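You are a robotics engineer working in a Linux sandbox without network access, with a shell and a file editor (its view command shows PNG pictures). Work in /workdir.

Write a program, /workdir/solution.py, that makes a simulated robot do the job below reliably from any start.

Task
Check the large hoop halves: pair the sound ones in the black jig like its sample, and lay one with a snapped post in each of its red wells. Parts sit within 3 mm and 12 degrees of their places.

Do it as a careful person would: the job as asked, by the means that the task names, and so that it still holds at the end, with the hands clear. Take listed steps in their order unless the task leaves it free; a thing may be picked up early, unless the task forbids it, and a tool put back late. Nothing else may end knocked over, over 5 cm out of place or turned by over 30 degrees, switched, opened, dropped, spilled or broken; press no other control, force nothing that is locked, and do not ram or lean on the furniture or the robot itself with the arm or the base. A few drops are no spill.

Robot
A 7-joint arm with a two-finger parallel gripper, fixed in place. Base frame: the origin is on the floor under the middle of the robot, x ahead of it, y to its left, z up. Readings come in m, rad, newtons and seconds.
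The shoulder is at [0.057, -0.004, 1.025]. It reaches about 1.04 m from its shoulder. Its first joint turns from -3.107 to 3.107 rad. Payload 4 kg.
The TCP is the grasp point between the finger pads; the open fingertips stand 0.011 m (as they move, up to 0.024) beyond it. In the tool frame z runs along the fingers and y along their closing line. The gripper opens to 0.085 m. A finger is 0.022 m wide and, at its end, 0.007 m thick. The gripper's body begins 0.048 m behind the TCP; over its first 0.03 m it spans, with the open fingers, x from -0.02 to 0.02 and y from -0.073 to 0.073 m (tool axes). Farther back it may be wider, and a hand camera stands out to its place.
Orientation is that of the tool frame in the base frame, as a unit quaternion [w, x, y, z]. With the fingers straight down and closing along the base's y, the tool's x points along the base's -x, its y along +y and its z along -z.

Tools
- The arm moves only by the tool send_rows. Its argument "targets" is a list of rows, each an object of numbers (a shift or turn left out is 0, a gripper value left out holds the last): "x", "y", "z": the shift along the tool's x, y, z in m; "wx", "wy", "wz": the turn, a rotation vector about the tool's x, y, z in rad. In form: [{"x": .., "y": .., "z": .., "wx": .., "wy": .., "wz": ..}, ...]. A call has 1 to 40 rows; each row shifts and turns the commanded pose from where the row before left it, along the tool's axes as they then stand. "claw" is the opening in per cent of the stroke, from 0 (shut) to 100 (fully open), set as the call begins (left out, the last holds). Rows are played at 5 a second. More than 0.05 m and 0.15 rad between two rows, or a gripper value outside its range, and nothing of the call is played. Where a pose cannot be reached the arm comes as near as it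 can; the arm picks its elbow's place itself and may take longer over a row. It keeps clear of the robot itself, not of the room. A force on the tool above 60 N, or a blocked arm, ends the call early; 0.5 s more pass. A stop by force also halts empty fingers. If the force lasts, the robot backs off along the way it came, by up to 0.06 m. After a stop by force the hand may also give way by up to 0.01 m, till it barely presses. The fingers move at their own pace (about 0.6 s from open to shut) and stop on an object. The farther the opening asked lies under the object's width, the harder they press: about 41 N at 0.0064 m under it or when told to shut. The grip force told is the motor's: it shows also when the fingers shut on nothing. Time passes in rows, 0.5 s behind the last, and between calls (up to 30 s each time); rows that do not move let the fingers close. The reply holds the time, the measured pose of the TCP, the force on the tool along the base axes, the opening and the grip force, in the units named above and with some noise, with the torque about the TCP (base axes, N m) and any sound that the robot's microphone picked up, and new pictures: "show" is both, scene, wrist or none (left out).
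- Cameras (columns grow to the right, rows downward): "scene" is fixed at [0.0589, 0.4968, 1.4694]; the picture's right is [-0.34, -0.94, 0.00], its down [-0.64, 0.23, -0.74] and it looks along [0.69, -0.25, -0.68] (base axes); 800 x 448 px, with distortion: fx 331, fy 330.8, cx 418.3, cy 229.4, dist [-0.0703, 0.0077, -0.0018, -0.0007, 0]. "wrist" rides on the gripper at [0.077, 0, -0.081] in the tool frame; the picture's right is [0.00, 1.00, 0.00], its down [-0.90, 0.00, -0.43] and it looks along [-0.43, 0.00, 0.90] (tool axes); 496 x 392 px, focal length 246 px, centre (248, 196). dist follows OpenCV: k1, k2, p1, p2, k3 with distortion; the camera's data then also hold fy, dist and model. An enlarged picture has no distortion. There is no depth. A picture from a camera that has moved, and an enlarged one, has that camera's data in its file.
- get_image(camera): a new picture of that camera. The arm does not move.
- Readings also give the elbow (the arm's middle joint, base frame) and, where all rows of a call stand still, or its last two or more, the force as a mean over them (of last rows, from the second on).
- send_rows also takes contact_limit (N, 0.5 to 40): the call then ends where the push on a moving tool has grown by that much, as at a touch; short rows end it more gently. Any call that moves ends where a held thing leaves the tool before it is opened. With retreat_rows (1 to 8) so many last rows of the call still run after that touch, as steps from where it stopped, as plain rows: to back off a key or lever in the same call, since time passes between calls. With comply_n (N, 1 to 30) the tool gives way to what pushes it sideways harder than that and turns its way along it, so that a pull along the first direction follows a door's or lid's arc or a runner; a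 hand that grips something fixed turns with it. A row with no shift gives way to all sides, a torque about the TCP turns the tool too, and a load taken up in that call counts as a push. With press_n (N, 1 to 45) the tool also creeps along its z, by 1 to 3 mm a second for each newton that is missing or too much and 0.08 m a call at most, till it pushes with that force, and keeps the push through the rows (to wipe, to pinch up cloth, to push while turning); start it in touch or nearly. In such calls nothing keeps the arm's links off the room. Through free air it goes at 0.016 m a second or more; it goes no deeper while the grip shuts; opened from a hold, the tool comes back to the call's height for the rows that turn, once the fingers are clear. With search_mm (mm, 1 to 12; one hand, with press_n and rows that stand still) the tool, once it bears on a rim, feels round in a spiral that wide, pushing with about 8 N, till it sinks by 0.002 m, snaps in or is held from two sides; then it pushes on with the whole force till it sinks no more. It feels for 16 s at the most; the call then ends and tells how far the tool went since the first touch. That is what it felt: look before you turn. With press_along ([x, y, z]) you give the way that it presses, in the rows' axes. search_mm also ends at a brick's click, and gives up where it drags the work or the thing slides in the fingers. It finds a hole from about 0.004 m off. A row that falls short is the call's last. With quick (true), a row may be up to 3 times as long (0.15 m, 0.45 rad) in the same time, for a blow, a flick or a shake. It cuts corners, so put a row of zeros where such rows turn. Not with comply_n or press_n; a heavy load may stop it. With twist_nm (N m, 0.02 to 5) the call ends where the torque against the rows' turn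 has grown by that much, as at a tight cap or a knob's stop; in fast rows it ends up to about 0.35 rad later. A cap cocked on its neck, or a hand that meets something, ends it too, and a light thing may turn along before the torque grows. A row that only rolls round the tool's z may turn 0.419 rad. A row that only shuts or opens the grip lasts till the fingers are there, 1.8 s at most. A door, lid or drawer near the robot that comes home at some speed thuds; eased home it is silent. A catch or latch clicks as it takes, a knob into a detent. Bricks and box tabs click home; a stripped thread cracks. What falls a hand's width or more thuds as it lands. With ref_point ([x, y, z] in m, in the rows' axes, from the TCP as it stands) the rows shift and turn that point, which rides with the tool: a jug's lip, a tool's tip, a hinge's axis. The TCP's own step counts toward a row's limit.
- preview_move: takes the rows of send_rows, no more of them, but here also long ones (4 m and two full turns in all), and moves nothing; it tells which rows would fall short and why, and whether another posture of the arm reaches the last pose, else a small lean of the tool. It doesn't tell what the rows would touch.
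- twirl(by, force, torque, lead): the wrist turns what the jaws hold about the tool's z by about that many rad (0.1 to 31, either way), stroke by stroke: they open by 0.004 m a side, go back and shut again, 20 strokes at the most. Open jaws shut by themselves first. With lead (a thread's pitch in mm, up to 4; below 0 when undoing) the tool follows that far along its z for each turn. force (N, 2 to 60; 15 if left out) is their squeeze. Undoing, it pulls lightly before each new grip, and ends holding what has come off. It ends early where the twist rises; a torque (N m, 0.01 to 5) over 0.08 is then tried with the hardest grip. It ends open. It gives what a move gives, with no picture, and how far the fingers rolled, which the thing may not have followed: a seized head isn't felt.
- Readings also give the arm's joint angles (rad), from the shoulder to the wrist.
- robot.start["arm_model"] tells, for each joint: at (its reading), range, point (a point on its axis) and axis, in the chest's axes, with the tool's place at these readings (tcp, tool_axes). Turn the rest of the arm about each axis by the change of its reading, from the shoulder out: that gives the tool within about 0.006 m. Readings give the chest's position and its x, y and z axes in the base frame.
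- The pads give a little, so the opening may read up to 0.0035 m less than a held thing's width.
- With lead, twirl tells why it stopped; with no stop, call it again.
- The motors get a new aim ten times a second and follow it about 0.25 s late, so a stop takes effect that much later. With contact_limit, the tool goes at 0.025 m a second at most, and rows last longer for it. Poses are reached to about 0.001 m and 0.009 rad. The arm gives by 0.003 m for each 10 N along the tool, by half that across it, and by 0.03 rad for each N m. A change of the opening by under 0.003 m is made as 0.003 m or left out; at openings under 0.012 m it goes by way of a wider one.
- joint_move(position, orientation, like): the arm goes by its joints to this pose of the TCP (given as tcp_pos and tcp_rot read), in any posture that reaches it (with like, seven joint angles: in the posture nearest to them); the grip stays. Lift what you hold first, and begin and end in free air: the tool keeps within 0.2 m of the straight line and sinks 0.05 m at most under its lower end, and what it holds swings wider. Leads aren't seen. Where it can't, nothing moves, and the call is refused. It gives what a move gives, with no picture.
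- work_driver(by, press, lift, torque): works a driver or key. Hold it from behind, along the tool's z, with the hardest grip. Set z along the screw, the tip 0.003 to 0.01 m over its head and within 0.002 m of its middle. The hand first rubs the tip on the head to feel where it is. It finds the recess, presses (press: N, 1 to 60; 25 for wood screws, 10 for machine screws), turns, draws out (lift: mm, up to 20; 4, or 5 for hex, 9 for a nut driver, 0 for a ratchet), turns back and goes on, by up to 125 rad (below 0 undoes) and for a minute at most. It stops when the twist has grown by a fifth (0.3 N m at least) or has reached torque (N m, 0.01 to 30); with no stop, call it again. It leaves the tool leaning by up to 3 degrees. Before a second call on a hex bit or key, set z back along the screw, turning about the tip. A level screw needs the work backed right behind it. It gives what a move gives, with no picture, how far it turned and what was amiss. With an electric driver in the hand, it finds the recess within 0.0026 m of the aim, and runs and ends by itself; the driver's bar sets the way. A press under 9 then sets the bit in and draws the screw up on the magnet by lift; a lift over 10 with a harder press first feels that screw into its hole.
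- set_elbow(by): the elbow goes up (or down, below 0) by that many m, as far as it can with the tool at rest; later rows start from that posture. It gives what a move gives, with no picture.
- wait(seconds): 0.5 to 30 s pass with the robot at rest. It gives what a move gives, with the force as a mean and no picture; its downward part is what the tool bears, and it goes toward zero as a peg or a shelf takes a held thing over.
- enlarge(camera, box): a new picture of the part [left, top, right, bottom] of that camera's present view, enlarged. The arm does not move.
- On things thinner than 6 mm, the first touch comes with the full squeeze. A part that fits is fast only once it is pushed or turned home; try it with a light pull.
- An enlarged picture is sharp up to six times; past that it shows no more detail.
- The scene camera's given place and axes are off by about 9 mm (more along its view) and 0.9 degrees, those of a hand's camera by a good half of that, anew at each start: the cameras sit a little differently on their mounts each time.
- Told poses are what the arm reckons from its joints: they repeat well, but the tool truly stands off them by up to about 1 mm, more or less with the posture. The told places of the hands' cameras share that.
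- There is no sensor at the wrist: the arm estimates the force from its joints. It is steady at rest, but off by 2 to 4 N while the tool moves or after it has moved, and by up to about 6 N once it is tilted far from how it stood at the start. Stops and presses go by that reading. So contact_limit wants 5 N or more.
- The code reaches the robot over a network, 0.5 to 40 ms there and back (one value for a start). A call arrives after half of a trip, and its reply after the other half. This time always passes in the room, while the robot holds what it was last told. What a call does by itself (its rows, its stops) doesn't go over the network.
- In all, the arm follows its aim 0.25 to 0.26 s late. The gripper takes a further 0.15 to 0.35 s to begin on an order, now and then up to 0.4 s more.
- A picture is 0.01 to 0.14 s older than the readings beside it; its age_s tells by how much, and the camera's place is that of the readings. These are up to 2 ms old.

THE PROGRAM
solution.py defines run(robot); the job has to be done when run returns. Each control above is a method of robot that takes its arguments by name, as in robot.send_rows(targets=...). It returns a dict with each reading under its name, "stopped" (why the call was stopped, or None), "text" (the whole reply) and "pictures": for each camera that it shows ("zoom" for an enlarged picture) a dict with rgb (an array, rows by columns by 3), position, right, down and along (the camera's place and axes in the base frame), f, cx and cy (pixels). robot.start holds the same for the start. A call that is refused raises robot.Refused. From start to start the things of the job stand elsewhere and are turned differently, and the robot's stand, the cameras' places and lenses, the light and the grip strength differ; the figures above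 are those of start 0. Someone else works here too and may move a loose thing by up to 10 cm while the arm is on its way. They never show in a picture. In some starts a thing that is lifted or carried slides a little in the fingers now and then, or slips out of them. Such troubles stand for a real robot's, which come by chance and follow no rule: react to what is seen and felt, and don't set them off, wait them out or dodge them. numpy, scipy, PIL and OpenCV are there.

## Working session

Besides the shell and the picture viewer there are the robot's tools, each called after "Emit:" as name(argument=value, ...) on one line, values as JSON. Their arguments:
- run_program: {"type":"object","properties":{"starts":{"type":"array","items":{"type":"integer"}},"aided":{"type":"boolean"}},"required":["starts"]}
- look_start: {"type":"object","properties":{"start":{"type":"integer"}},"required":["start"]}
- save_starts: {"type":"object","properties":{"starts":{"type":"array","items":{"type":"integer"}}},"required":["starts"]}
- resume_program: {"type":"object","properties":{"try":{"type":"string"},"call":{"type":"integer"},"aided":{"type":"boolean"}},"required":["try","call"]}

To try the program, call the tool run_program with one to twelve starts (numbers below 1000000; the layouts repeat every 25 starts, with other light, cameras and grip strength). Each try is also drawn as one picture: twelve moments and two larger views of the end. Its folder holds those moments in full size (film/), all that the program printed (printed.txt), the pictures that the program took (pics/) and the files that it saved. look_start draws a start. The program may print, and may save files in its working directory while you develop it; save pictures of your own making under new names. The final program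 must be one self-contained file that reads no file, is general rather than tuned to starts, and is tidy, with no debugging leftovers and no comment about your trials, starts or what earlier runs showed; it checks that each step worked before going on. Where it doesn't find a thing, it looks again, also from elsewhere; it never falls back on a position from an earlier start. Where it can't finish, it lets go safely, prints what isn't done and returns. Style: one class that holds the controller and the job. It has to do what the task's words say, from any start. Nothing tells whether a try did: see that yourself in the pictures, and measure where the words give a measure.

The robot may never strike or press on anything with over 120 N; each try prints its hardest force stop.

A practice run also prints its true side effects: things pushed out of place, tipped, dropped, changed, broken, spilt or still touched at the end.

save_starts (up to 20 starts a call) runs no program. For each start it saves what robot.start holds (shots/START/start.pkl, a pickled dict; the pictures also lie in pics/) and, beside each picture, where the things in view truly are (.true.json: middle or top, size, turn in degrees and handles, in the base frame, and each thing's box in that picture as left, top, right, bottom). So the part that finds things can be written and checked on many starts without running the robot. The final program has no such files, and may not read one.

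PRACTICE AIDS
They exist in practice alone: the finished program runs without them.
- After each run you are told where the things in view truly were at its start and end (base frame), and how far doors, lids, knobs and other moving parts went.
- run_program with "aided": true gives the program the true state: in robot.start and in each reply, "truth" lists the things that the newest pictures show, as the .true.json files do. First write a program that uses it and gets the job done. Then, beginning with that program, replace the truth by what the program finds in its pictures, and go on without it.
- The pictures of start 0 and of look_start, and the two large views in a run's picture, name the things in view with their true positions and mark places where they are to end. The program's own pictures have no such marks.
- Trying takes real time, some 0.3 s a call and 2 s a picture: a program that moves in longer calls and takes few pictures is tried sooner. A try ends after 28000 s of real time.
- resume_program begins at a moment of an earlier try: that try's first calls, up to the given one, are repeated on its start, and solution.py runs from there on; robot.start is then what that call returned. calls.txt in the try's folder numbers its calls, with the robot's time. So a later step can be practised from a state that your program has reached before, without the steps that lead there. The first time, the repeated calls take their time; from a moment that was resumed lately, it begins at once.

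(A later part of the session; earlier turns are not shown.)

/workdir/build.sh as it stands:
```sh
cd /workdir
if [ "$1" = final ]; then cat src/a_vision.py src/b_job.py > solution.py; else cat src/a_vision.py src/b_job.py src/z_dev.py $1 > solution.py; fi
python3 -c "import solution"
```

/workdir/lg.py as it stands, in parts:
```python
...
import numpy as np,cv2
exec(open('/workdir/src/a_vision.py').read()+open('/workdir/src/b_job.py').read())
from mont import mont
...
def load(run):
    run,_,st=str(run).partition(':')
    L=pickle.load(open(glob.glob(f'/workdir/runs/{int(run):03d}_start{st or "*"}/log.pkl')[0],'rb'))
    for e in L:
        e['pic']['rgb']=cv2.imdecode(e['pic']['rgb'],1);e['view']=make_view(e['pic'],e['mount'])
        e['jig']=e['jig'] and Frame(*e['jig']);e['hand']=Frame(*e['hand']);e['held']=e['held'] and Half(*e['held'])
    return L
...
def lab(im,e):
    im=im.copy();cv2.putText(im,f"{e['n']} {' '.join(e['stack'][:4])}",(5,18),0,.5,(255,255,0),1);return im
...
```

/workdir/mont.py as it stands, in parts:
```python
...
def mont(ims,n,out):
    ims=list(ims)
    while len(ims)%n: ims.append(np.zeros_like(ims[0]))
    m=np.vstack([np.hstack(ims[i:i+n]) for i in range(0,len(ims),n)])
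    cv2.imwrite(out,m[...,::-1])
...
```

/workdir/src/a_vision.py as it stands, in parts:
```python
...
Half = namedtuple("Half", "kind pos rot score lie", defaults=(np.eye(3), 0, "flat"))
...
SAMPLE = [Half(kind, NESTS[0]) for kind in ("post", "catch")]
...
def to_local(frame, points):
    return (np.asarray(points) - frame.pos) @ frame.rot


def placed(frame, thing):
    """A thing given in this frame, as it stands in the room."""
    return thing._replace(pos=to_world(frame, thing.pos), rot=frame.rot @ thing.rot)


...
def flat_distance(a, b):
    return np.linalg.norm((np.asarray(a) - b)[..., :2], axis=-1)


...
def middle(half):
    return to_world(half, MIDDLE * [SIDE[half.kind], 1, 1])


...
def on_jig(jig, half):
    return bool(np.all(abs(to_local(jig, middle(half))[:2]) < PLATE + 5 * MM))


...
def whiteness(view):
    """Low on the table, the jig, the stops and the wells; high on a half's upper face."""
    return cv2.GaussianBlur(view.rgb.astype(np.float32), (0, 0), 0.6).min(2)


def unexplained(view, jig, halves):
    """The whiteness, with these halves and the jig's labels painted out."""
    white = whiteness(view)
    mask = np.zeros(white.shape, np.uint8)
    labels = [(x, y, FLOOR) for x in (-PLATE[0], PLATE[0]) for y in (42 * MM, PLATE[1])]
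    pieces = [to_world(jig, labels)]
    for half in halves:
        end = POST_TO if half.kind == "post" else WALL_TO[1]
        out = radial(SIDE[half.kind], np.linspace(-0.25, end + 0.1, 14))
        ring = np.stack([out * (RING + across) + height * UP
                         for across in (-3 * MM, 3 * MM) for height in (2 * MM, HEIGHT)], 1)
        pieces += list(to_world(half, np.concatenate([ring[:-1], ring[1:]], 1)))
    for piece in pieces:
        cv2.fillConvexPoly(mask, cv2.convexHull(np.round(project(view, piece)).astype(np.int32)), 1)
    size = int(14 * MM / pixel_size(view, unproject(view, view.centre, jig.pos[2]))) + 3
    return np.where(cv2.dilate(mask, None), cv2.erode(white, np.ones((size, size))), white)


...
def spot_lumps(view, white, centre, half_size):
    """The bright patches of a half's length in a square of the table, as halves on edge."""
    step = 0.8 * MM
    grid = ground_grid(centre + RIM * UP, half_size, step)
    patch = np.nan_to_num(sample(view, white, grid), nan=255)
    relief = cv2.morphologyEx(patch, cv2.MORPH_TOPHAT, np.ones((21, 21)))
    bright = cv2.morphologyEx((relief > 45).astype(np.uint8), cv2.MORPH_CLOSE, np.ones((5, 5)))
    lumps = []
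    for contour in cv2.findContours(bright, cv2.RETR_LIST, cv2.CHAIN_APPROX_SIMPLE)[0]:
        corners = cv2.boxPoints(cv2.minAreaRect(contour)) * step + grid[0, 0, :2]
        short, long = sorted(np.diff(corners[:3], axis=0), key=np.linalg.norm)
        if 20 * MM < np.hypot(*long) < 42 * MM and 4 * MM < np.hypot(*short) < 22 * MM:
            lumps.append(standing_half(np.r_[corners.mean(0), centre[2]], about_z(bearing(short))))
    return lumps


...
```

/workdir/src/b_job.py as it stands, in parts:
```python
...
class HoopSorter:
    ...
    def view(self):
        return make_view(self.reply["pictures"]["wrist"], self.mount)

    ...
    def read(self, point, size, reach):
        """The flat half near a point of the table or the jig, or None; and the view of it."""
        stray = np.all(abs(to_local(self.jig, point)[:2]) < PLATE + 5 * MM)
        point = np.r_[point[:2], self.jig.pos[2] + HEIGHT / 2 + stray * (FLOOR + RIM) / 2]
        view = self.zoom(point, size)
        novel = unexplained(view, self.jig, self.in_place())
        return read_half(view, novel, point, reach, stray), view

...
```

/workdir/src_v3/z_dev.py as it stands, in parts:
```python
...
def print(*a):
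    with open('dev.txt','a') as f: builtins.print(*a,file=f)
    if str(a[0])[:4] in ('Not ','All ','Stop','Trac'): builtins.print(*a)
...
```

```bash
cd /workdir; grep -h DROP runs/020_*/dev.txt | sed -E 's/.*DROP//' | grep -oE "[0-9]+\)" | tr -d ')' | sort -n | tr '\n' ' '; echo; grep -B12 -A4 'force' runs/020_start28/dev.txt | grep -v drift | sed -E "s/open \[[^]]*\]//" | cut -c1-260; echo; echo ==27; grep -E 'DROP|SURVEY|LOOK|GRIP|FAIL|EMPTY|lost \{' runs/020_start27/dev.txt | sed -E "s/open \[[^]]*\]//" | cut -c1-150 | tail -62 | head -44
```

```text
0 0 0 0 0 0 9 9 10 10 12 12 17 18 19 21 24 31 32 35 49 51 67 90 90 90 90 90 90 90 90 164 180 180 
[950 1428]  pick 0.0312 20.5 z 10.0
[954 1434] HANDLE 13 catch [ 613.1 -227.5  765. ] yaw -29.1 sc 1.00
[956 1438]  read catch [ 613.5 -227.9  764. ] yaw -29.4 sc 1.00 | T beaded [0.613, -0.226, 0.764] -29.0 0
[961 1446]  pick 0.0312 21.4 z 3.1
[963 1450]  held [-0.25  0.16] -0.0 0.69 0.0312 align [ 0.   -0.48] 781.1 | T beaded [0.695, -0.104, 0.781] -90.0 0
[965 1453]  insert True 1 2 [-0.89 -0.2   0.34] -0.3 [-1.0, 0.7, -1.0]
[968 1456]  sits 12 [0.15 0.94] -0.7 sc 0.79 ov -0.86 al [-0.36 -0.36] | T post h [0.696, -0.092, 0.77] -91.0 0
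[968 1456]  sits 13 [-0.39  0.11] -0.1 sc 0.91 ov -1.16 al [-0.36 -0.36] | T beaded [0.695, -0.104, 0.77] -90.0 0
[968 1456] HANDLE 14 broken [657.3 182.2 764. ] yaw 80.9 sc 0.91
[970 1461]  read broken [657.3 181.8 764. ] yaw 80.5 sc 0.99 | T broken [0.657, 0.183, 0.764] 81.0 0
   !! 975 send_rows ['stopped in row 1: the force on the tool passed its limit at 60 N (the readings are from after the stop); the commanded pose is now the measured one'] [0.6571, 0.1833, 0.7872] 0.0285 [0.119, 1.038, -0.408, 1.089, 0.394, 1.089, 1.126]
[975 1471]  pick 0.0285 18.6 z 2.9
[976 1477]  RELEASE-EMPTY 0.0281 0.0 [ 0.746  -0.1557  0.7815]
[978 1480] SETBACK

==27
[1545 2546]  LOOK standing None None | T post h [0.646, -0.044, 0.77] -91.0 0
[1547 2548]  LOOK standing None None | T none
[1549 2550]  LOOK standing None None | T none
[1551 2552]  LOOK standing None None | T broken [0.696, -0.156, 0.771] -90.0 0
[1553 2553]  LOOK standing None None | T broken [0.696, -0.156, 0.771] -90.0 0
[1555 2556]  LOOK standing None None | T none
[1557 2558]  LOOK standing None None | T none
[1557 2558] SURVEY {'broken': 1}  [0.94]
[1621 2650]  LOOK standing None None | T none
[1623 2652]  LOOK standing None None | T broken [0.647, -0.157, 0.771] -91.0 0
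[1625 2654]  LOOK standing None None | T broken [0.647, -0.157, 0.771] -91.0 0
[1627 2656]  LOOK standing None None | T broken [0.696, -0.156, 0.771] -90.0 0
[1629 2657]  LOOK standing None None | T broken [0.696, -0.156, 0.771] -90.0 0
[1631 2660]  LOOK standing None None | T none
[1640 2684]  LOOK standing None None | T broken [0.647, -0.157, 0.771] -91.0 0
[1642 2686]  LOOK standing None None | T broken [0.696, -0.156, 0.771] -90.0 0
[1644 2689]  LOOK standing None None | T none
[1646 2692]  LOOK standing None None | T none
[1658 2715]  LOOK standing None None | T none
[1660 2717]  LOOK standing None None | T post h [0.646, -0.044, 0.77] -91.0 0
[1662 2719]  LOOK standing None None | T none
[1664 2721]  LOOK standing STANDINGc [ 635.4 -148.7  763.8] yaw 0.0 sc 0.00 False | T broken [0.647, -0.157, 0.771] -91.0 0
[1664 2721] SURVEY {'Jstanding': 1}  [0.0]
[1666 2723]  LOOK standing STANDINGc [ 634.6 -155.1  763.8] yaw 0.0 sc 0.00 False | T broken [0.647, -0.157, 0.771] -91.0 0
[1666 2723]  GRIP (1, array([-1.57, -0.  ,  0.  ]), 0.014) r 0.589
[1673 2736]  RELEASE-EMPTY 0.0 31.2 [ 0.6349 -0.1604  0.7748]
[1675 2739]  PICKFAIL 0.0129 0.2 z 32.5
[1721 2800]  LOOK standing None None | T broken [0.648, -0.156, 0.771] -91.0 0
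[1723 2802]  LOOK standing None None | T broken [0.648, -0.156, 0.771] -91.0 0
[1725 2804]  LOOK standing None None | T broken [0.696, -0.156, 0.771] -90.0 0
[1727 2806]  LOOK standing None None | T broken [0.696, -0.156, 0.771] -90.0 0
[1729 2808]  LOOK standing None None | T none
[1731 2810]  LOOK standing None None | T none
[1733 2812]  LOOK standing None None | T none
[1735 2815]  LOOK standing None None | T none
[1744 2838]  LOOK standing None None | T broken [0.648, -0.156, 0.771] -91.0 0
[1746 2839]  LOOK standing None None | T broken [0.696, -0.156, 0.771] -90.0 0
[1748 2842]  LOOK standing None None | T none
[1759 2865]  LOOK standing None None | T none
[1761 2867]  LOOK standing None None | T post h [0.646, -0.044, 0.77] -91.0 0
[1763 2869]  LOOK standing None None | T none
[1765 2871]  LOOK standing None None | T broken [0.648, -0.156, 0.771] -91.0 0
[1767 2872]  LOOK standing None None | T broken [0.696, -0.156, 0.771] -90.0 0
[1769 2874]  LOOK standing None None | T broken [0.696, -0.156, 0.771] -90.0 0
```

```bash
cd /workdir && grep -E 'DROP|SURVEY|GRIP|FAIL|EMPTY|lost \{|swing|reach' runs/020_start27/dev.txt | sed -E "s/open \[[^]]*\]//" | cut -c1-150 | head -60; cat > t18.py <<'EOF'
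from lg import *
ims=[]
for r in sys.argv[1:]:
    for e in load(r):
        if e['stack'][0]=='carry': ims.append(lab(cv2.resize(e['view'].rgb,None,fx=.6,fy=.6,interpolation=cv2.INTER_AREA),dict(n=e['n'],stack=[r])))
mont(ims,6,'/tmp/m.png')
EOF
python3 t18.py 20:25 20:26 20:27 20:28 20:29 20:30
```

```text
[35 63] SURVEY {'post': 7, 'catch': 7, 'broken': 2}  [0.89, 0.9, 0.9, 0.94]
[37 66]  GRIP (1.5, array([-0.23, -0.  ,  0.  ]), 0.019) r 0.508
[110 192] !! DROP catch [-14.   6.  28.] [('bead', [0.698, -0.07, 0.772], 96.0, 164)]
[110 192]  RELEASE-EMPTY 0.0258 0.2 [ 0.6517 -0.0346  0.9029]
[147 242] SURVEY {'catch': 5, 'post': 5, 'Jbroken': 1, 'broken': 2}  [0.87, 0.89, 0.89, 0.91]
[149 245]  GRIP (1, array([ 0.18, -0.  ,  0.  ]), 0.019) r 0.648
[194 313] SURVEY {'catch': 5, 'upturned': 1, 'post': 5, 'broken': 2}  [0.84, 0.89, 0.89, 0.89]
[196 315]  GRIP (1.0, array([-0.77, -0.  ,  0.  ]), 0.038) r 0.571
[261 422] SURVEY {'catch': 6, 'post': 5, 'broken': 2}  [0.89, 0.9, 0.91, 0.94]
[304 495] !! DROP catch [-23.   4.  28.] [('bead', [0.683, -0.05, 0.773], 0.0, 90)]
[304 495]  RELEASE-EMPTY 0.0258 0.0 [ 0.6504 -0.0279  0.9029]
[366 596] SURVEY {'catch': 4, 'post': 4, 'broken': 2}  [0.89, 0.89, 0.93, 0.94]
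[393 643] !! DROP post [ 45. -64.  28.] [('post', [0.617, -0.077, 0.768], -101.0, 24)]
[393 643]  RELEASE-EMPTY 0.0221 0.1 [ 0.5832 -0.0919  0.9034]
[455 748] SURVEY {'post': 3, 'catch': 3, 'Jpost': 1, 'broken': 2}  [0.87, 0.9, 0.93, 0.94]
[457 751]  GRIP (1, array([-1.58, -0.  ,  0.  ]), 0.038) r 0.566
[463 763]  RELEASE-EMPTY 0.0231 0.8 [ 0.6186 -0.0748  0.771 ]
[465 766]  PICKFAIL 0.0371 0.1 z 29.2
[532 875] SURVEY {'post': 3, 'catch': 3, 'Jpost': 1, 'broken': 2}  [0.89, 0.91, 0.93, 0.94]
[534 878]  GRIP (1, array([ 1.55, -0.  ,  0.  ]), 0.038) r 0.566
[540 891]  RELEASE-EMPTY 0.0228 0.4 [ 0.6174 -0.0752  0.7699]
[542 894]  PICKFAIL 0.0367 0.2 z 29.5
[607 1002] SURVEY {'post': 3, 'catch': 3, 'Jpost': 1, 'broken': 2}  [0.77, 0.89, 0.93, 0.94]
[609 1005]  GRIP (1, array([-0.16, -0.  ,  0.  ]), 0.019) r 0.563
[690 1137] SURVEY {'post': 4, 'catch': 3, 'broken': 2}  [0.89, 0.89, 0.94, 0.94]
[736 1215] !! DROP post [-59. -30.  28.] [('post', [0.622, 0.024, 0.77], -178.0, 180)]
[736 1215]  RELEASE-EMPTY 0.0221 0.1 [0.6155 0.0056 0.9025]
[806 1330] SURVEY {'Jcatch': 1, 'broken': 2, 'post': 2, 'catch': 2}  [0.88, 0.93, 0.94, 1.0]
[808 1333]  GRIP (1, array([ 1.42, -0.  ,  0.  ]), 0.019) r 0.561
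[898 1476] SURVEY {'catch': 3, 'broken': 2, 'post': 2}  [0.88, 0.93, 0.94, 1.0]
[900 1481]  GRIP (1.55, array([0.64, 0.55, 0.  ]), 0.038) r 0.719
[923 1524] !! DROP post [-58. -30.  28.] []
[923 1524]  RELEASE-EMPTY 0.0224 0.1 [0.6153 0.0064 0.9018]
[999 1645] SURVEY {'Jpost': 1, 'catch': 3, 'broken': 2, 'post': 1}  [0.87, 0.88, 0.93, 0.94]
[1001 1647]  GRIP (1, array([-1.39, -0.  ,  0.  ]), 0.038) r 0.591
[1090 1791] SURVEY {'catch': 3, 'post': 2, 'broken': 2}  [0.88, 0.89, 0.94, 0.94]
[1112 1828] !! swing [0.333, 0.513, -0.133, 2.154, -0.785, -0.59, 0.475] [0.962, 0.592, 0.731, 2.173, -0.065, -0.377, -0.435]
[1209 1987] SURVEY {'post': 2, 'broken': 2, 'catch': 2}  [0.9, 0.94, 0.94, 1.0]
[1211 1991]  GRIP (1.55, array([-0.27,  0.55,  0.  ]), 0.038) r 0.72
[1261 2075]  GRIP (1.55, array([-0.85,  0.55,  0.  ]), 0.038) r 0.735
[1289 2122]  GRIP (2.55, array([-0.5 ,  0.55,  0.  ]), 0.019) r 0.821
[1308 2156]  RELEASE-EMPTY 0.0211 0.1 [ 0.5962 -0.2186  0.7879]
[1376 2269] SURVEY {'broken': 2, 'post': 1}  [0.94, 0.94, 0.96]
[1455 2401] SURVEY {'broken': 2}  [0.94, 0.94]
[1557 2558] SURVEY {'broken': 1}  [0.94]
[1664 2721] SURVEY {'Jstanding': 1}  [0.0]
[1666 2723]  GRIP (1, array([-1.57, -0.  ,  0.  ]), 0.014) r 0.589
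[1673 2736]  RELEASE-EMPTY 0.0 31.2 [ 0.6349 -0.1604  0.7748]
[1675 2739]  PICKFAIL 0.0129 0.2 z 32.5
[1773 2879] SURVEY {}  []
[1860 3010] SURVEY {}  []
```

View /tmp/m.png

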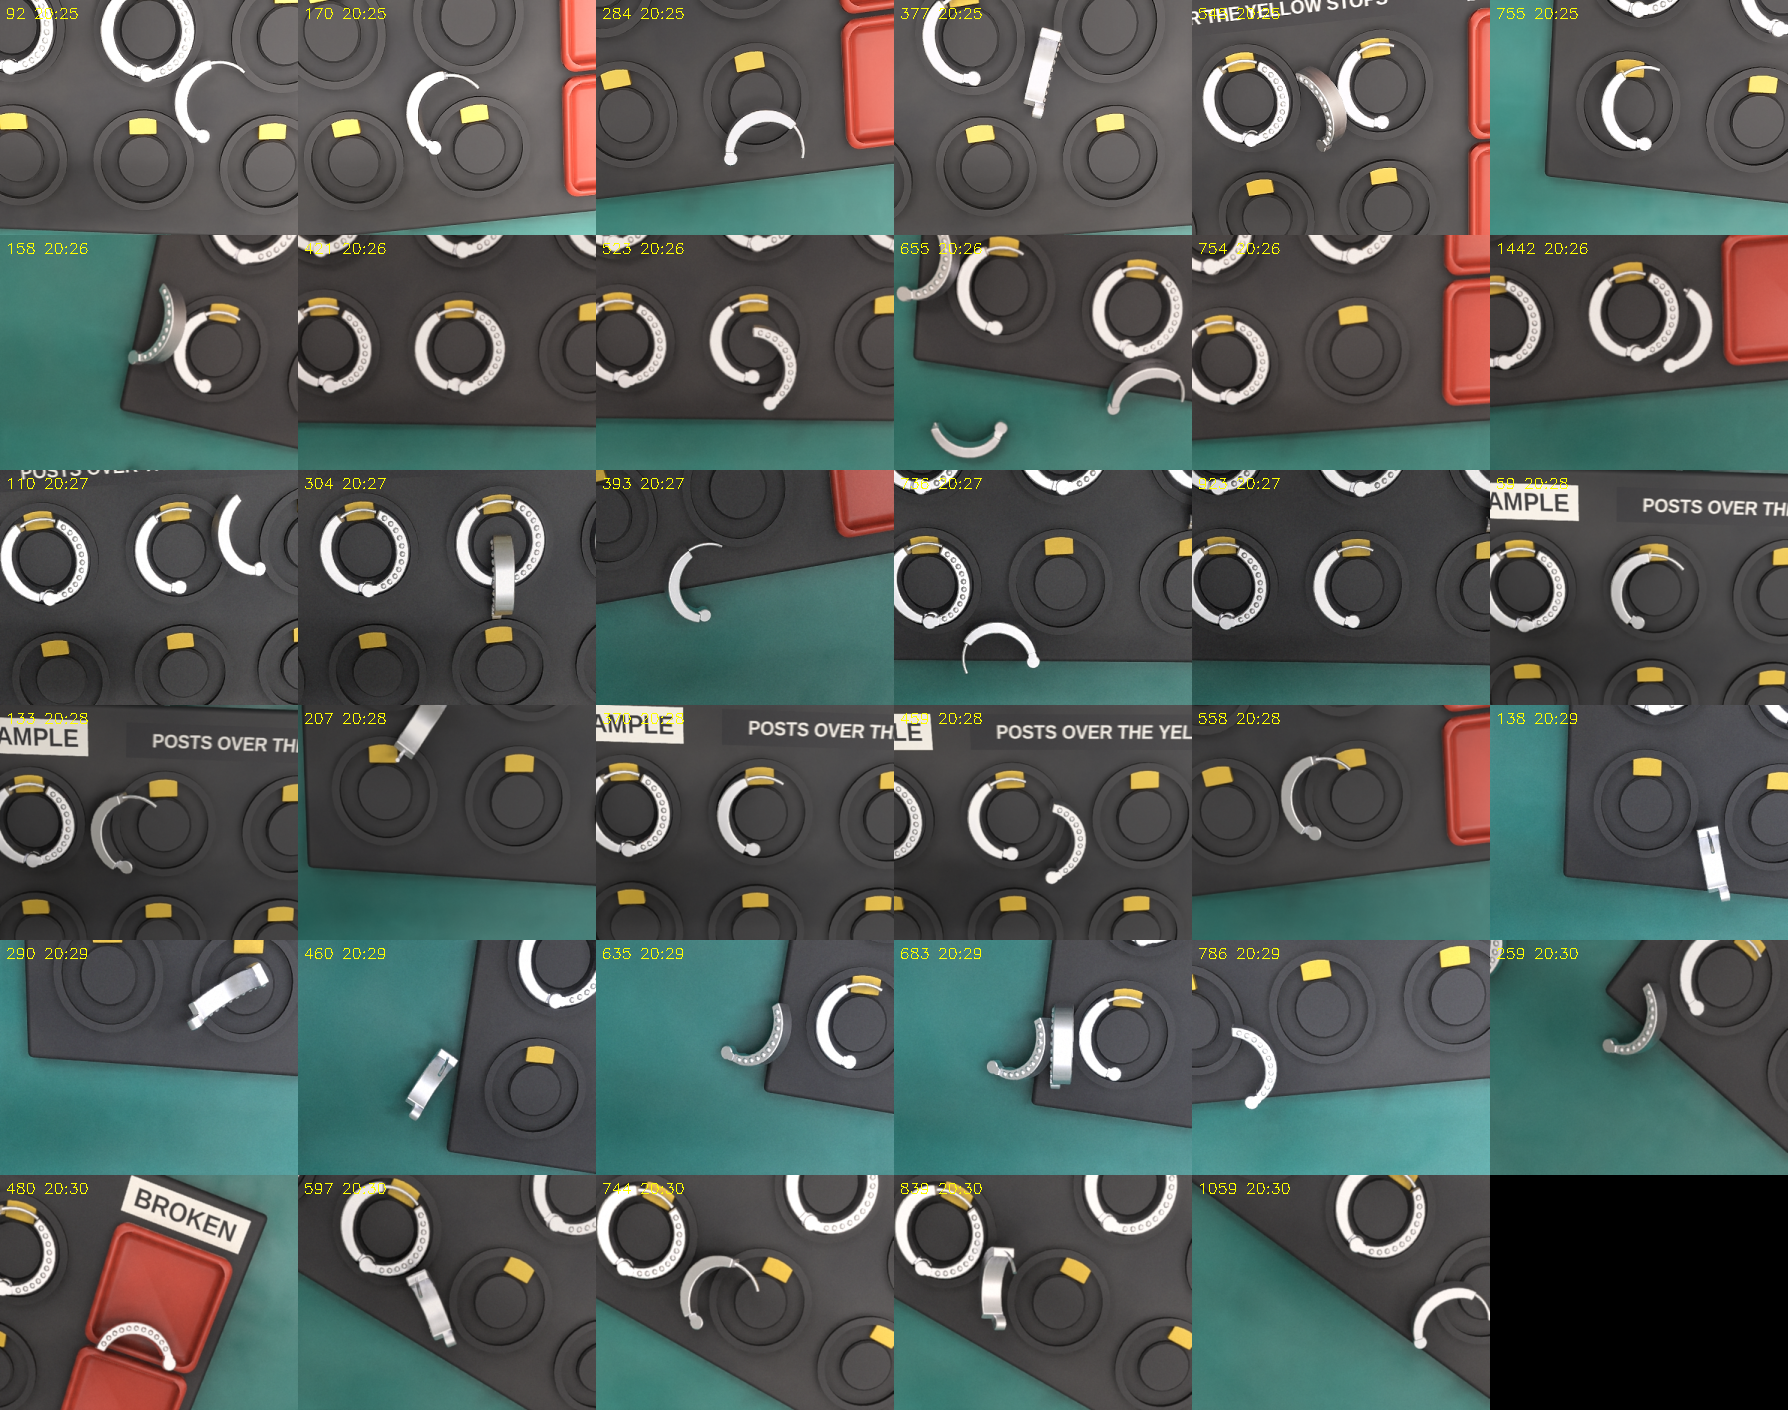

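```bash
cd /workdir && grep -E 'DROP|SURVEY|GRIP|FAIL|EMPTY|lost \{|swing|reach|JIGM|INSERT|stopped' runs/020_start26/dev.txt | sed -E "s/open \[[^]]*\]//" | cut -c1-130 | head -70; python3 - <<'EOF'
a=open('src/a_vision.py').read()
def rep(s,o,n):
    assert s.count(o)==1,(s.count(o),o); return s.replace(o,n)
i=a.index("    bright = cv2.morphologyEx((relief > 45)");j=a.index("        corners = cv2.boxPoints")
a=a[:i]+'''    contours, lumps = [], []
    for bridge in (np.ones((5, 5)), np.ones((17, 17))):
        bright = cv2.morphologyEx((relief > 45).astype(np.uint8), cv2.MORPH_CLOSE, bridge)
        contours += cv2.findContours(bright, cv2.RETR_LIST, cv2.CHAIN_APPROX_SIMPLE)[0]
    for contour in contours:
'''+a[j:]
a=rep(a,'''    """The whiteness, with these halves and the jig's labels painted out."""
    white = whiteness(view)
    mask = np.zeros(white.shape, np.uint8)
''','''    """The whiteness, with these halves, the red wells and the jig's labels painted out."""
    white = whiteness(view)
    mask = (view.rgb[..., 0] > 1.4 * view.rgb[..., 1] + 15).astype(np.uint8)
''')
open('src/a_vision.py','w').write(a)
EOF
cat > t19.py <<'EOF'
from lg import *
ims=[]
for e in load('20:27'):
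    if 1700<e['n']<1775 and e['cam']=='wrist' and 'sweep' in e['stack'] or e['n'] in (304,1664,1666):
        v,j=e['view'],e['jig']; nv=unexplained(v,j,[placed(j,h) for h in SAMPLE+[Half(*x) for x in e['seated'].values()]])
        lumps=spot_lumps(v,nv,j.pos,.2)
        print(e['n'],[(tuple((to_local(j,middle(l))[:2]*1000).round().astype(int).tolist())) for l in lumps if on_jig(j,l)])
EOF
python3 t19.py
```

```text
[33 62] SURVEY {'broken': 2, 'post': 7, 'catch': 7}  [0.79, 0.86, 0.89, 0.91]
[158 284] !! DROP catch [-126.  -36.   28.] [('bead', [0.65, 0.125, 0.771], -80.0, 51)]
[158 284]  RELEASE-EMPTY 0.0252 0.1 [0.6097 0.1204 0.9043]
[192 332] SURVEY {'broken': 2, 'post': 3, 'catch': 3, 'Jcatch': 1}  [0.8, 0.91, 0.93, 0.93]
[194 334]  GRIP (1, array([ 1.35, -0.  ,  0.  ]), 0.038) r 0.602
[200 345]  RELEASE-EMPTY 0.0272 2.0 [0.6461 0.1158 0.7707]
[202 348]  PICKFAIL 0.0368 0.1 z 29.0
[234 394] SURVEY {'broken': 2, 'post': 3, 'catch': 3, 'Jcatch': 1}  [0.8, 0.91, 0.91, 0.93]
[236 396]  GRIP (1, array([ 1.4, -0. ,  0. ]), 0.038) r 0.606
[242 412]  RELEASE-EMPTY 0.0276 2.8 [0.6485 0.1264 0.7713]
[244 415]  PICKFAIL 0.0372 0.0 z 28.7
[276 461] SURVEY {'broken': 2, 'post': 3, 'catch': 3, 'Jcatch': 1}  [0.77, 0.91, 0.93, 0.93]
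[278 464]  GRIP (1, array([-0.19, -0.  ,  0.  ]), 0.014) r 0.604
[284 474]  RELEASE-EMPTY 0.0 17.5 [0.6528 0.1228 0.7776]
[286 477]  PICKFAIL 0.0128 0.1 z 33.0
[318 522] SURVEY {'broken': 2, 'Jcatch': 1, 'post': 3, 'catch': 3}  [0.91, 0.93, 0.93, 0.96]
[369 609]  HELDFAIL [-0.03 -0.39] -8.5 0.81 0.0308 align [-0.24  0.24] 780.9 | T beaded [0.643, -0.004, 0.78] -100.0 2
[370 612]  RELEASE-EMPTY 0.0288 21.0 [0.657  0.3466 0.7767]
[409 667] SURVEY {'broken': 2, 'Jcatch': 1, 'post': 1, 'catch': 2}  [0.93, 0.97, 0.97, 1.0]
[421 688] !! DROP catch [ -6. -32.  28.] [('bead', [0.645, -0.005, 0.77], -82.0, 0)]
[421 688]  RELEASE-EMPTY 0.0252 0.0 [0.6128 0.0062 0.9043]
[461 742] SURVEY {'broken': 2, 'Jcatch': 2, 'post': 1, 'catch': 1}  [0.91, 0.95, 0.97, 0.97]
[463 743]  GRIP (1, array([ 1.45, -0.  ,  0.  ]), 0.038) r 0.583
[511 815] SURVEY {'broken': 2, 'Jcatch': 1, 'catch': 2, 'post': 1}  [0.93, 0.97, 0.97, 1.0]
[523 836] !! DROP catch [ -5. -34.  28.] [('bead', [0.639, -0.004, 0.773], -61.0, 0)]
[523 836]  RELEASE-EMPTY 0.0252 0.1 [0.6111 0.0061 0.9049]
[562 889] SURVEY {'broken': 2, 'Jcatch': 2, 'post': 1, 'catch': 1}  [0.91, 0.97, 0.97, 1.0]
[564 891]  GRIP (1, array([ 0.33, -0.  ,  0.  ]), 0.019) r 0.574
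[613 962] SURVEY {'broken': 2, 'Jcatch': 1, 'catch': 2, 'post': 1}  [0.93, 0.97, 0.97, 1.0]
[632 994]  GRIP (1.55, array([ 0.1 ,  0.55, -0.  ]), 0.038) r 0.737
[655 1034] !! DROP post [-82. -50.  28.] [('brok', [0.587, 0.109, 0.764], -11.0, 0), ('post', [0.617, 0.042, 0.77], -155.0, 18)]
[655 1034]  RELEASE-EMPTY 0.0228 0.0 [0.5951 0.0788 0.9033]
[694 1087] SURVEY {'broken': 2, 'Jcatch': 1, 'Jpost': 1, 'catch': 1}  [0.87, 0.96, 0.97, 1.0]
[696 1089]  GRIP (1, array([ 0.68, -0.  ,  0.  ]), 0.038) r 0.553
[742 1158] SURVEY {'broken': 2, 'Jcatch': 1, 'post': 1, 'catch': 1}  [0.89, 0.96, 0.97, 1.0]
   !! 750 send_rows ['stopped in row 5: the held thing left the tool; the commanded pose is now the measured one'] [0.6323, 0.0966
[754 1179] !! DROP post [ 43. -30.  28.] []
[754 1179]  RELEASE-EMPTY 0.0224 0.1 [ 0.6151 -0.0393  0.9039]
[793 1233] SURVEY {'broken': 2, 'Jcatch': 1, 'post': 1, 'catch': 1}  [0.93, 0.97, 0.97, 1.0]
[795 1235]  GRIP (1.55, array([ 0.66,  0.55, -0.  ]), 0.038) r 0.583
[800 1243]  PICKFAIL 0.038 0.0 z 28.1
[836 1295] SURVEY {'broken': 2, 'Jcatch': 1, 'post': 1, 'catch': 1}  [0.89, 0.96, 0.97, 1.0]
[853 1323]  GRIP (2.55, array([-0.36,  0.55,  0.  ]), 0.019) r 0.747
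[880 1367]  GRIP (1, array([-1.9, -0. ,  0. ]), 0.038) r 0.606
   !! 887 send_rows ['stopped in row 3: the held thing left the tool; the commanded pose is now the measured one'] [0.6357, 0.1636
[887 1385]  RELEASE-EMPTY 0.026 0.1 [0.6357 0.1636 0.799 ]
[927 1444] SURVEY {'broken': 2, 'Jcatch': 1}  [0.96, 0.97, 1.0]
[929 1446]  GRIP (1, array([-1.92, -0.  ,  0.  ]), 0.038) r 0.605
   !! 936 send_rows ['stopped in row 3: the held thing left the tool; the commanded pose is now the measured one'] [0.6349, 0.1638
[936 1465]  RELEASE-EMPTY 0.026 0.1 [0.6349 0.1637 0.7995]
[976 1522] SURVEY {'broken': 2, 'Jcatch': 1}  [0.97, 0.97, 1.0]
[978 1524]  GRIP (1, array([1.26, 0.55, 0.  ]), 0.038) r 0.603
[984 1536]  RELEASE-EMPTY 0.026 0.0 [0.6497 0.14   0.775 ]
[986 1539]  PICKFAIL 0.0368 0.1 z 30.5
[1030 1602] SURVEY {'broken': 2, 'upturned': 1}  [0.77, 0.89, 0.91]
[1032 1605]  GRIP (2.55, array([ 0.37,  0.55, -0.  ]), 0.019) r 0.603
   !! 1041 send_rows ['stopped in row 3: the held thing left the tool; the commanded pose is now the measured one'] [0.6231, 0.176
[1041 1618]  RELEASE-EMPTY 0.0 18.0 [0.6343 0.1823 0.7966]
[1044 1625]  JIGMOVED [ 0.31 -1.73  0.  ] 0.06 8
[1087 1683] SURVEY {'broken': 2, 'upturned': 1}  [0.83, 0.87, 0.91]
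[1089 1686]  GRIP (2.55, array([ 0.32,  0.55, -0.  ]), 0.019) r 0.603
[1097 1699]  RELEASE-EMPTY 0.0 12.1 [0.6545 0.1484 0.7739]
[1099 1703]  PICKFAIL 0.018 0.0 z 23.8
[1100 1706]  JIGMOVED [ 0.15 -2.46  0.  ] -0.11 8
[1143 1764] SURVEY {'broken': 2, 'upturned': 1}  [0.83, 0.89, 0.91]
[1145 1767]  GRIP (2.55, array([ 0.29,  0.55, -0.  ]), 0.019) r 0.606
   !! 1154 send_rows ['stopped in row 3: the held thing left the tool; the commanded pose is now the measured one'] [0.6219, 0.178
[1154 1781]  RELEASE-EMPTY 0.0 18.2 [0.6331 0.1836 0.7974]
[1157 1787]  JIGMOVED [-0.3  -1.85  0.  ] -0.12 8
[1200 1845] SURVEY {'broken': 2, 'upturned': 1}  [0.83, 0.91, 0.91]
304 [(-4, -8), (-52, 8)]
1664 []
1666 []
1713 [(70, -16), (4, 10)]
1714 [(2, 10), (70, 24)]
1716 [(-2, 10)]
1717 [(-4, 10)]
1718 [(-6, 10)]
1736 [(-128, 22), (-128, 22)]
1738 [(2, 10)]
1739 [(-2, 10)]
1740 []
1741 []
1749 [(72, 20), (4, 9), (71, 20)]
1750 [(2, 9)]
1753 [(-18, -45), (-2, 9)]
1755 [(-4, 10)]
1756 [(-7, 9)]
```

```bash
cd /workdir && grep -E 'DROP|SURVEY|GRIP|FAIL|EMPTY|lost \{|swing|reach|JIGM|INSERT|stopped' runs/020_start26/dev.txt | sed -E "s/open \[[^]]*\]//" | cut -c1-130 | sed -n 71,90p; cat > t19.py <<'EOF'
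from lg import *
ims=[]
for e in load('20:27'):
    if e['n'] in (304,1717):
        v,j=e['view'],e['jig']; nv=unexplained(v,j,[placed(j,h) for h in SAMPLE+[Half(*x) for x in e['seated'].values()]])
        ims.append(np.dstack([nv]*3).astype(np.uint8))
for e in load('20:26'):
    if e['n'] in (194,236,278,795,880,929,978,1032,1089,1145): ims.append(lab(e['view'].rgb,e))
mont(ims,4,'/tmp/m.png')
EOF
python3 t19.py
```

```text
[1202 1848]  GRIP (2.55, array([0.22, 0.55, 0.  ]), 0.019) r 0.605
[1280 1970] SURVEY {'broken': 2, 'standing': 1}  [0.0, 0.97, 0.97]
[1336 2054] SURVEY {'broken': 2, 'upturned': 1}  [0.83, 0.9, 0.91]
[1343 2067] !! swing [-0.621, 0.838, -0.951, 1.918, -0.88, 0.225, 1.946] [-0.691, 0.941, -1.119, 1.909, -0.066, 0.157, 1.192]
[1402 2162] SURVEY {'broken': 2, 'catch': 1}  [0.96, 0.97, 1.0]
[1442 2229] !! DROP broken [ 49. -44.  28.] [('brok', [0.639, -0.073, 0.77], 90.0, 180)]
[1442 2229]  RELEASE-EMPTY 0.0224 0.0 [ 0.6011 -0.0522  0.9044]
[1486 2289] SURVEY {'Jcatch': 1}  [0.92]
[1488 2291]  GRIP (1, array([ 1.33, -0.  ,  0.  ]), 0.038) r 0.582
[1540 2369] SURVEY {'upturned': 1}  [0.92]
   !! 1562 send_rows ['stopped in row 11: the held thing left the tool; the commanded pose is now the measured one'] [0.5659, -0.3
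[1562 2409]  RELEASE-EMPTY 0.0 17.1 [ 0.5767 -0.2959  0.7898]
[1607 2472] SURVEY {'standing': 1}  [0.0]
[1663 2552] SURVEY {'standing': 1}  [0.0]
[1715 2632] SURVEY {'broken': 1}  [0.93]
```

View /tmp/m.png

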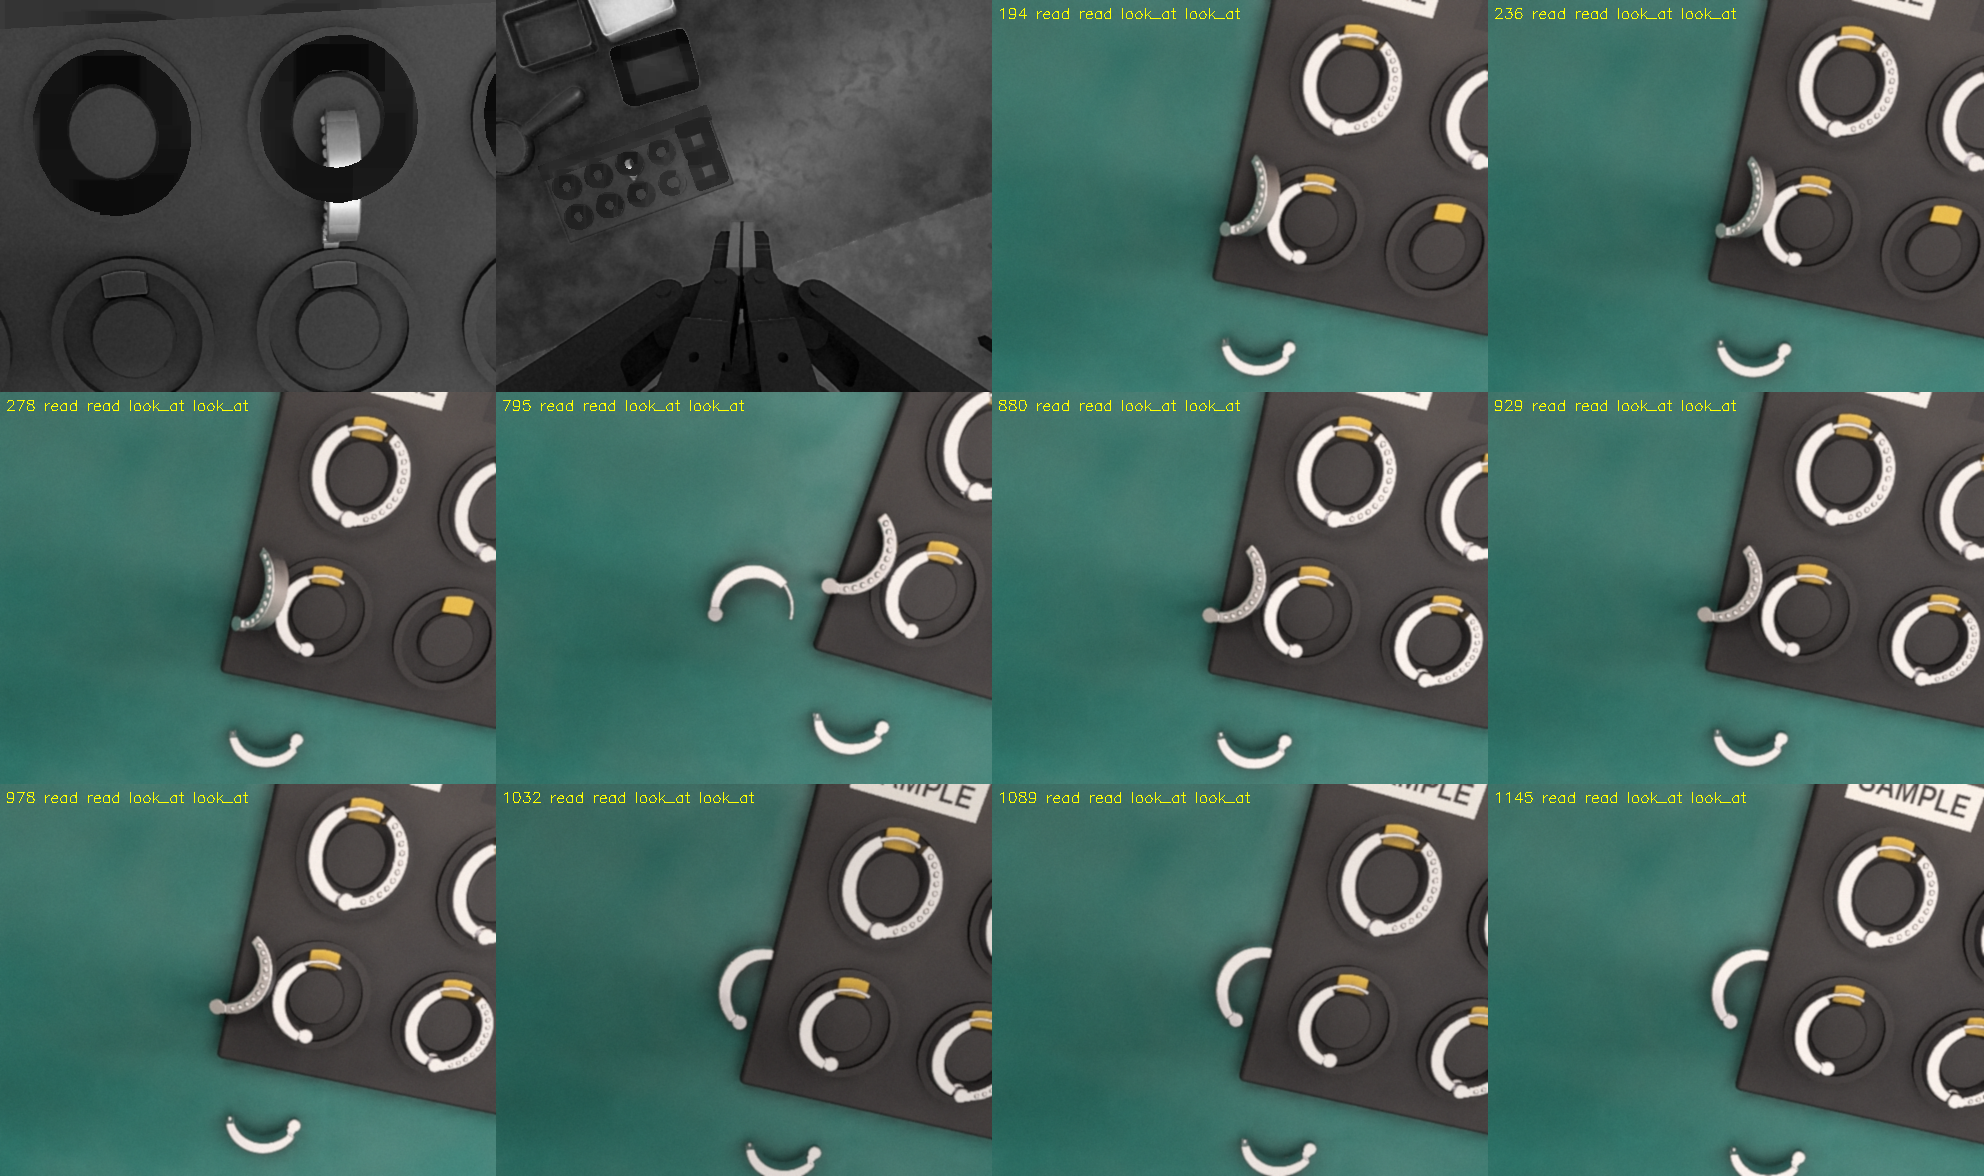

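```bash
cd /workdir && python3 - <<'EOF'
import glob,re,numpy as np,collections
for f in sorted(glob.glob('runs/013_*/dev.txt')+glob.glob('runs/020_*/dev.txt')):
    kind=None;g=False;R=[];z0=None
    for l in open(f):
        if 'calib' in l: z0=float(re.findall(r'\[([^\]]*)\]',l)[2].split()[2])
        if 'HANDLE' in l: kind=l.split()[4];g=False
        if 'GRIP' in l: g=True
        m=re.search(r' pick ([\d.]+) ([\d.]+) z ([\d.]+)',l)
        if m and not g and kind in('post','broken'): R.append([float(x) for x in m.groups()])
    R=np.array(R); print(f[5:16],z0,len(R),'w',R[:,0].min(),R[:,0].max(),'F',R[:,1].min(),R[:,1].max(),'z',R[:,2].min(),np.median(R[:,2]),R[:,2].max())
EOF
python3 lg.py 20:28 970 973; grep -A12 '^\[976 ' runs/020_start28/dev.txt | cut -c1-150 | head -8
```

```text
013_start10 0.7594 9 w 0.0284 0.0288 F 27.7 31.7 z 3.0 3.4 3.9
013_start11 0.7605 9 w 0.0285 0.0285 F 21.2 21.7 z 2.8 3.1 3.6
013_start12 0.76 9 w 0.0284 0.0284 F 23.3 30.4 z 3.1 3.3 3.4
013_start13 0.76 10 w 0.0284 0.0284 F 19.4 21.6 z 3.2 3.5 3.7
013_start14 0.7585 9 w 0.0284 0.0284 F 17.8 19.2 z 3.0 3.5 3.8
013_start15 0.7597 9 w 0.0286 0.0289 F 21.3 21.9 z 3.6 3.6 4.0
013_start16 0.7603 10 w 0.0284 0.0284 F 19.2 21.4 z 2.9 3.2 3.7
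013_start17 0.7601 9 w 0.0284 0.0284 F 18.3 19.3 z 3.2 3.4 3.7
013_start18 0.7598 10 w 0.0284 0.0288 F 15.3 16.6 z 3.2 3.5 3.7
013_start19 0.7603 9 w 0.0284 0.0284 F 15.5 16.2 z 3.1 3.3 3.5
013_start9/ 0.7597 11 w 0.0285 0.0289 F 16.9 17.9 z 3.3 3.4 3.7
020_start25 0.7596 13 w 0.0283 0.0283 F 21.6 25.2 z 2.8 3.2 3.7
020_start26 0.7614 12 w 0.0284 0.0284 F 20.6 21.2 z 2.8 3.1 3.5
020_start27 0.7601 13 w 0.0286 0.0286 F 24.3 25.5 z 3.2 3.4 3.6
020_start28 0.7603 15 w 0.0285 0.0285 F 18.6 21.9 z 2.9 3.2 3.4
020_start29 0.7602 11 w 0.0283 0.0283 F 17.5 18.4 z 3.2 3.4 3.7
020_start30 0.7601 13 w 0.0285 0.0289 F 17.4 18.5 z 3.2 3.4 3.5
[976 1477]  RELEASE-EMPTY 0.0281 0.0 [ 0.746  -0.1557  0.7815]
[977 1478]  drift [-0.   0.1  0. ] -76.0
[978 1480] SETBACK
[979 1483]  jig [-0.1   0.04  0.  ] 0.01 8
[981 1487]  sits 6 [0.57 0.57] -1.8 sc 0.77 ov -0.85 al [-0.12 -0.36] | T post h [0.696, 0.057, 0.77] -92.0 0
[981 1487]  sits 7 [ 0.21 -0.33] 0.2 sc 0.97 ov -0.67 al [-0.12 -0.36] | T beaded [0.695, 0.045, 0.77] -90.0 0
[983 1488]  sits 0 [-0.29  0.36] -1.5 sc 0.77 ov -0.68 al [-0.12 -0.  ] | T post h [0.744, 0.008, 0.77] -92.0 0
[983 1488]  sits 1 [ 0.22 -0.25] 0.2 sc 0.97 ov -0.7 al [-0.12 -0.  ] | T beaded [0.743, -0.005, 0.77] -90.0 0
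```

View /tmp/m.png

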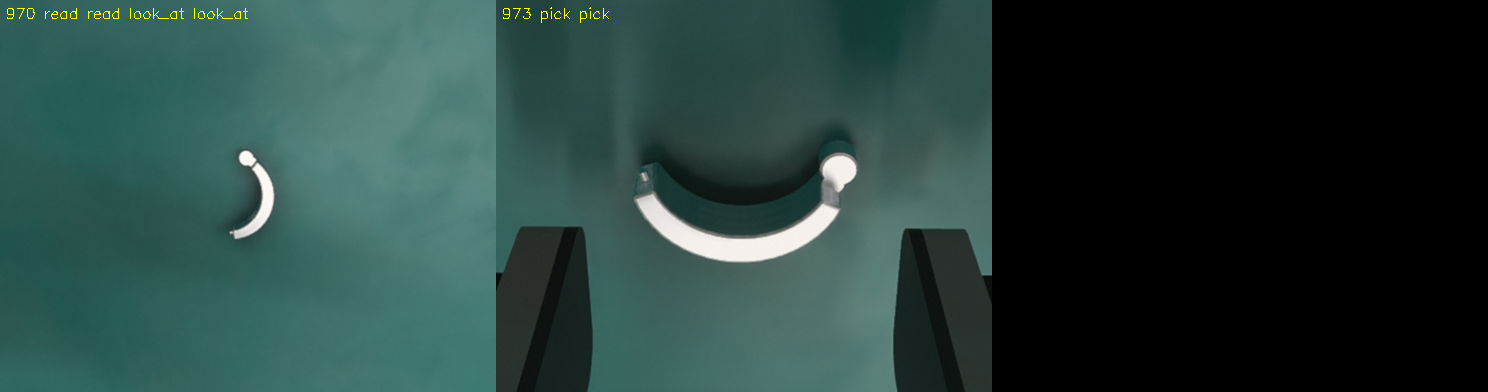

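```bash
cd /workdir && cat > src/x4.py <<'EOF'

def run(robot):
    np.set_printoptions(suppress=True,linewidth=200,precision=4)
    r=robot.start
    ims=[]
    for o in (None,34,31,28,25,22,38,22.7):
        if o: r=robot.send_rows(targets=[{},{}],claw=o/.853)
        z=robot.enlarge(camera='wrist',box=[188,190,308,285])
        ims.append(z['pictures']['zoom']['rgb'])
        builtins.print(o,r['stopped'],r['tcp_pos'],r['wrist_force'],r['gripper_width'],r['finger_force'],[(t['centre'],t['yaw'],t['tilt']) for t in z['truth'] if flat_distance(t['centre'],r['tcp_pos'])<.04])
    cv2.imwrite('seq.png',np.vstack([np.hstack(ims[:4]),np.hstack(ims[4:])])[...,::-1])
EOF
sh build.sh src/x4.py
```

```text
(no output)
```

Emit:
resume_program(try="020_start28", call=974, aided=true)

```text
start 28: the program ran to its end; ended at 1479 s after 15 calls; force stops 0; side effects: hoop snapped is still touched; picture: runs/021_start28/film.png
truly, at the start (base frame, m): black pairing jig middle [0.725, -0.05, 0.767], turned -90.0 degrees; post half middle [0.616, 0.012, 0.764], turned 91.0 degrees; beaded catch half middle [0.639, 0.116, 0.764], turned 81.0 degrees; post half middle [0.676, 0.33, 0.764], turned -115.0 degrees; broken hoop half middle [0.657, 0.183, 0.764], turned 81.0 degrees; beaded catch half middle [0.569, -0.082, 0.764], turned 24.0 degrees; post half middle [0.709, 0.157, 0.764], turned 123.0 degrees; beaded catch half middle [0.69, 0.269, 0.764], turned 17.0 degrees; post half middle [0.562, 0.119, 0.764], turned 80.0 degrees; beaded catch half middle [0.705, -0.355, 0.764], turned -54.0 degrees; post half middle [0.601, -0.229, 0.764], turned -62.0 degrees; beaded catch half middle [0.893, -0.265, 0.764], turned -24.0 degrees; post half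 middle [0.682, -0.259, 0.764], turned 62.0 degrees; beaded catch half middle [0.569, -0.285, 0.764], turned -151.0 degrees; broken hoop half middle [0.644, -0.324, 0.764], turned -85.0 degrees; post half middle [0.588, -0.165, 0.764], turned -86.0 degrees
truly, at the end (base frame, m): black pairing jig middle [0.725, -0.05, 0.767], turned -90.0 degrees; post half middle [0.744, 0.008, 0.77], turned -92.0 degrees; beaded catch half middle [0.743, -0.104, 0.77], turned -91.0 degrees; post half middle [0.696, -0.092, 0.77], turned -91.0 degrees; broken hoop half middle [0.658, 0.184, 0.764], turned 80.0 degrees; beaded catch half middle [0.743, -0.005, 0.77], turned -90.0 degrees; post half middle [0.695, 0.008, 0.77], turned -90.0 degrees; beaded catch half middle [0.695, 0.045, 0.77], turned -90.0 degrees; post half middle [0.696, 0.057, 0.77], turned -92.0 degrees; beaded catch half middle [0.694, -0.005, 0.77], turned -89.0 degrees; post half middle [0.744, -0.093, 0.77], turned -92.0 degrees; beaded catch half middle [0.695, -0.104, 0.77], turned -90.0 degrees; post half middle [0.696, -0.042, 0.77], turned -91.0 degrees; beaded catch half middle [0.744, -0.054, 0.77], turned -89.0 degrees; broken hoop half middle [0.644, -0.324, 0.764], turned -85.0 degrees; post half middle [0.744, -0.042, 0.77], turned -91.0 degrees
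None None [0.6565, 0.1839, 0.7875] [-1.3, -0.4, -1.5] 0.0372 0.0 [([0.657, 0.183, 0.764], 81.0, 0)]
34 None [0.6572, 0.1839, 0.7867] [-0.9, -0.1, 0.4] 0.0338 0.1 [([0.657, 0.183, 0.764], 81.0, 0)]
31 None [0.6572, 0.1838, 0.7867] [-0.9, -0.2, 0.4] 0.0312 0.1 [([0.657, 0.183, 0.764], 81.0, 0)]
28 None [0.6565, 0.1835, 0.7874] [0.4, 0.8, -1.7] 0.0315 0.0 [([0.657, 0.183, 0.764], 80.0, 0)]
25 None [0.6572, 0.1838, 0.7874] [0.5, 2.4, -1.3] 0.0285 17.1 [([0.658, 0.184, 0.764], 80.0, 0)]
22 None [0.6572, 0.1837, 0.7874] [0.6, 2.2, -1.4] 0.0285 24.8 [([0.658, 0.184, 0.764], 80.0, 0)]
38 None [0.6572, 0.1837, 0.7874] [0.5, 2.4, -1.3] 0.038 0.0 [([0.658, 0.184, 0.764], 80.0, 0)]
22.7 None [0.6572, 0.1837, 0.7874] [0.5, 2.4, -1.3] 0.0285 22.0 [([0.658, 0.184, 0.764], 80.0, 0)]
```

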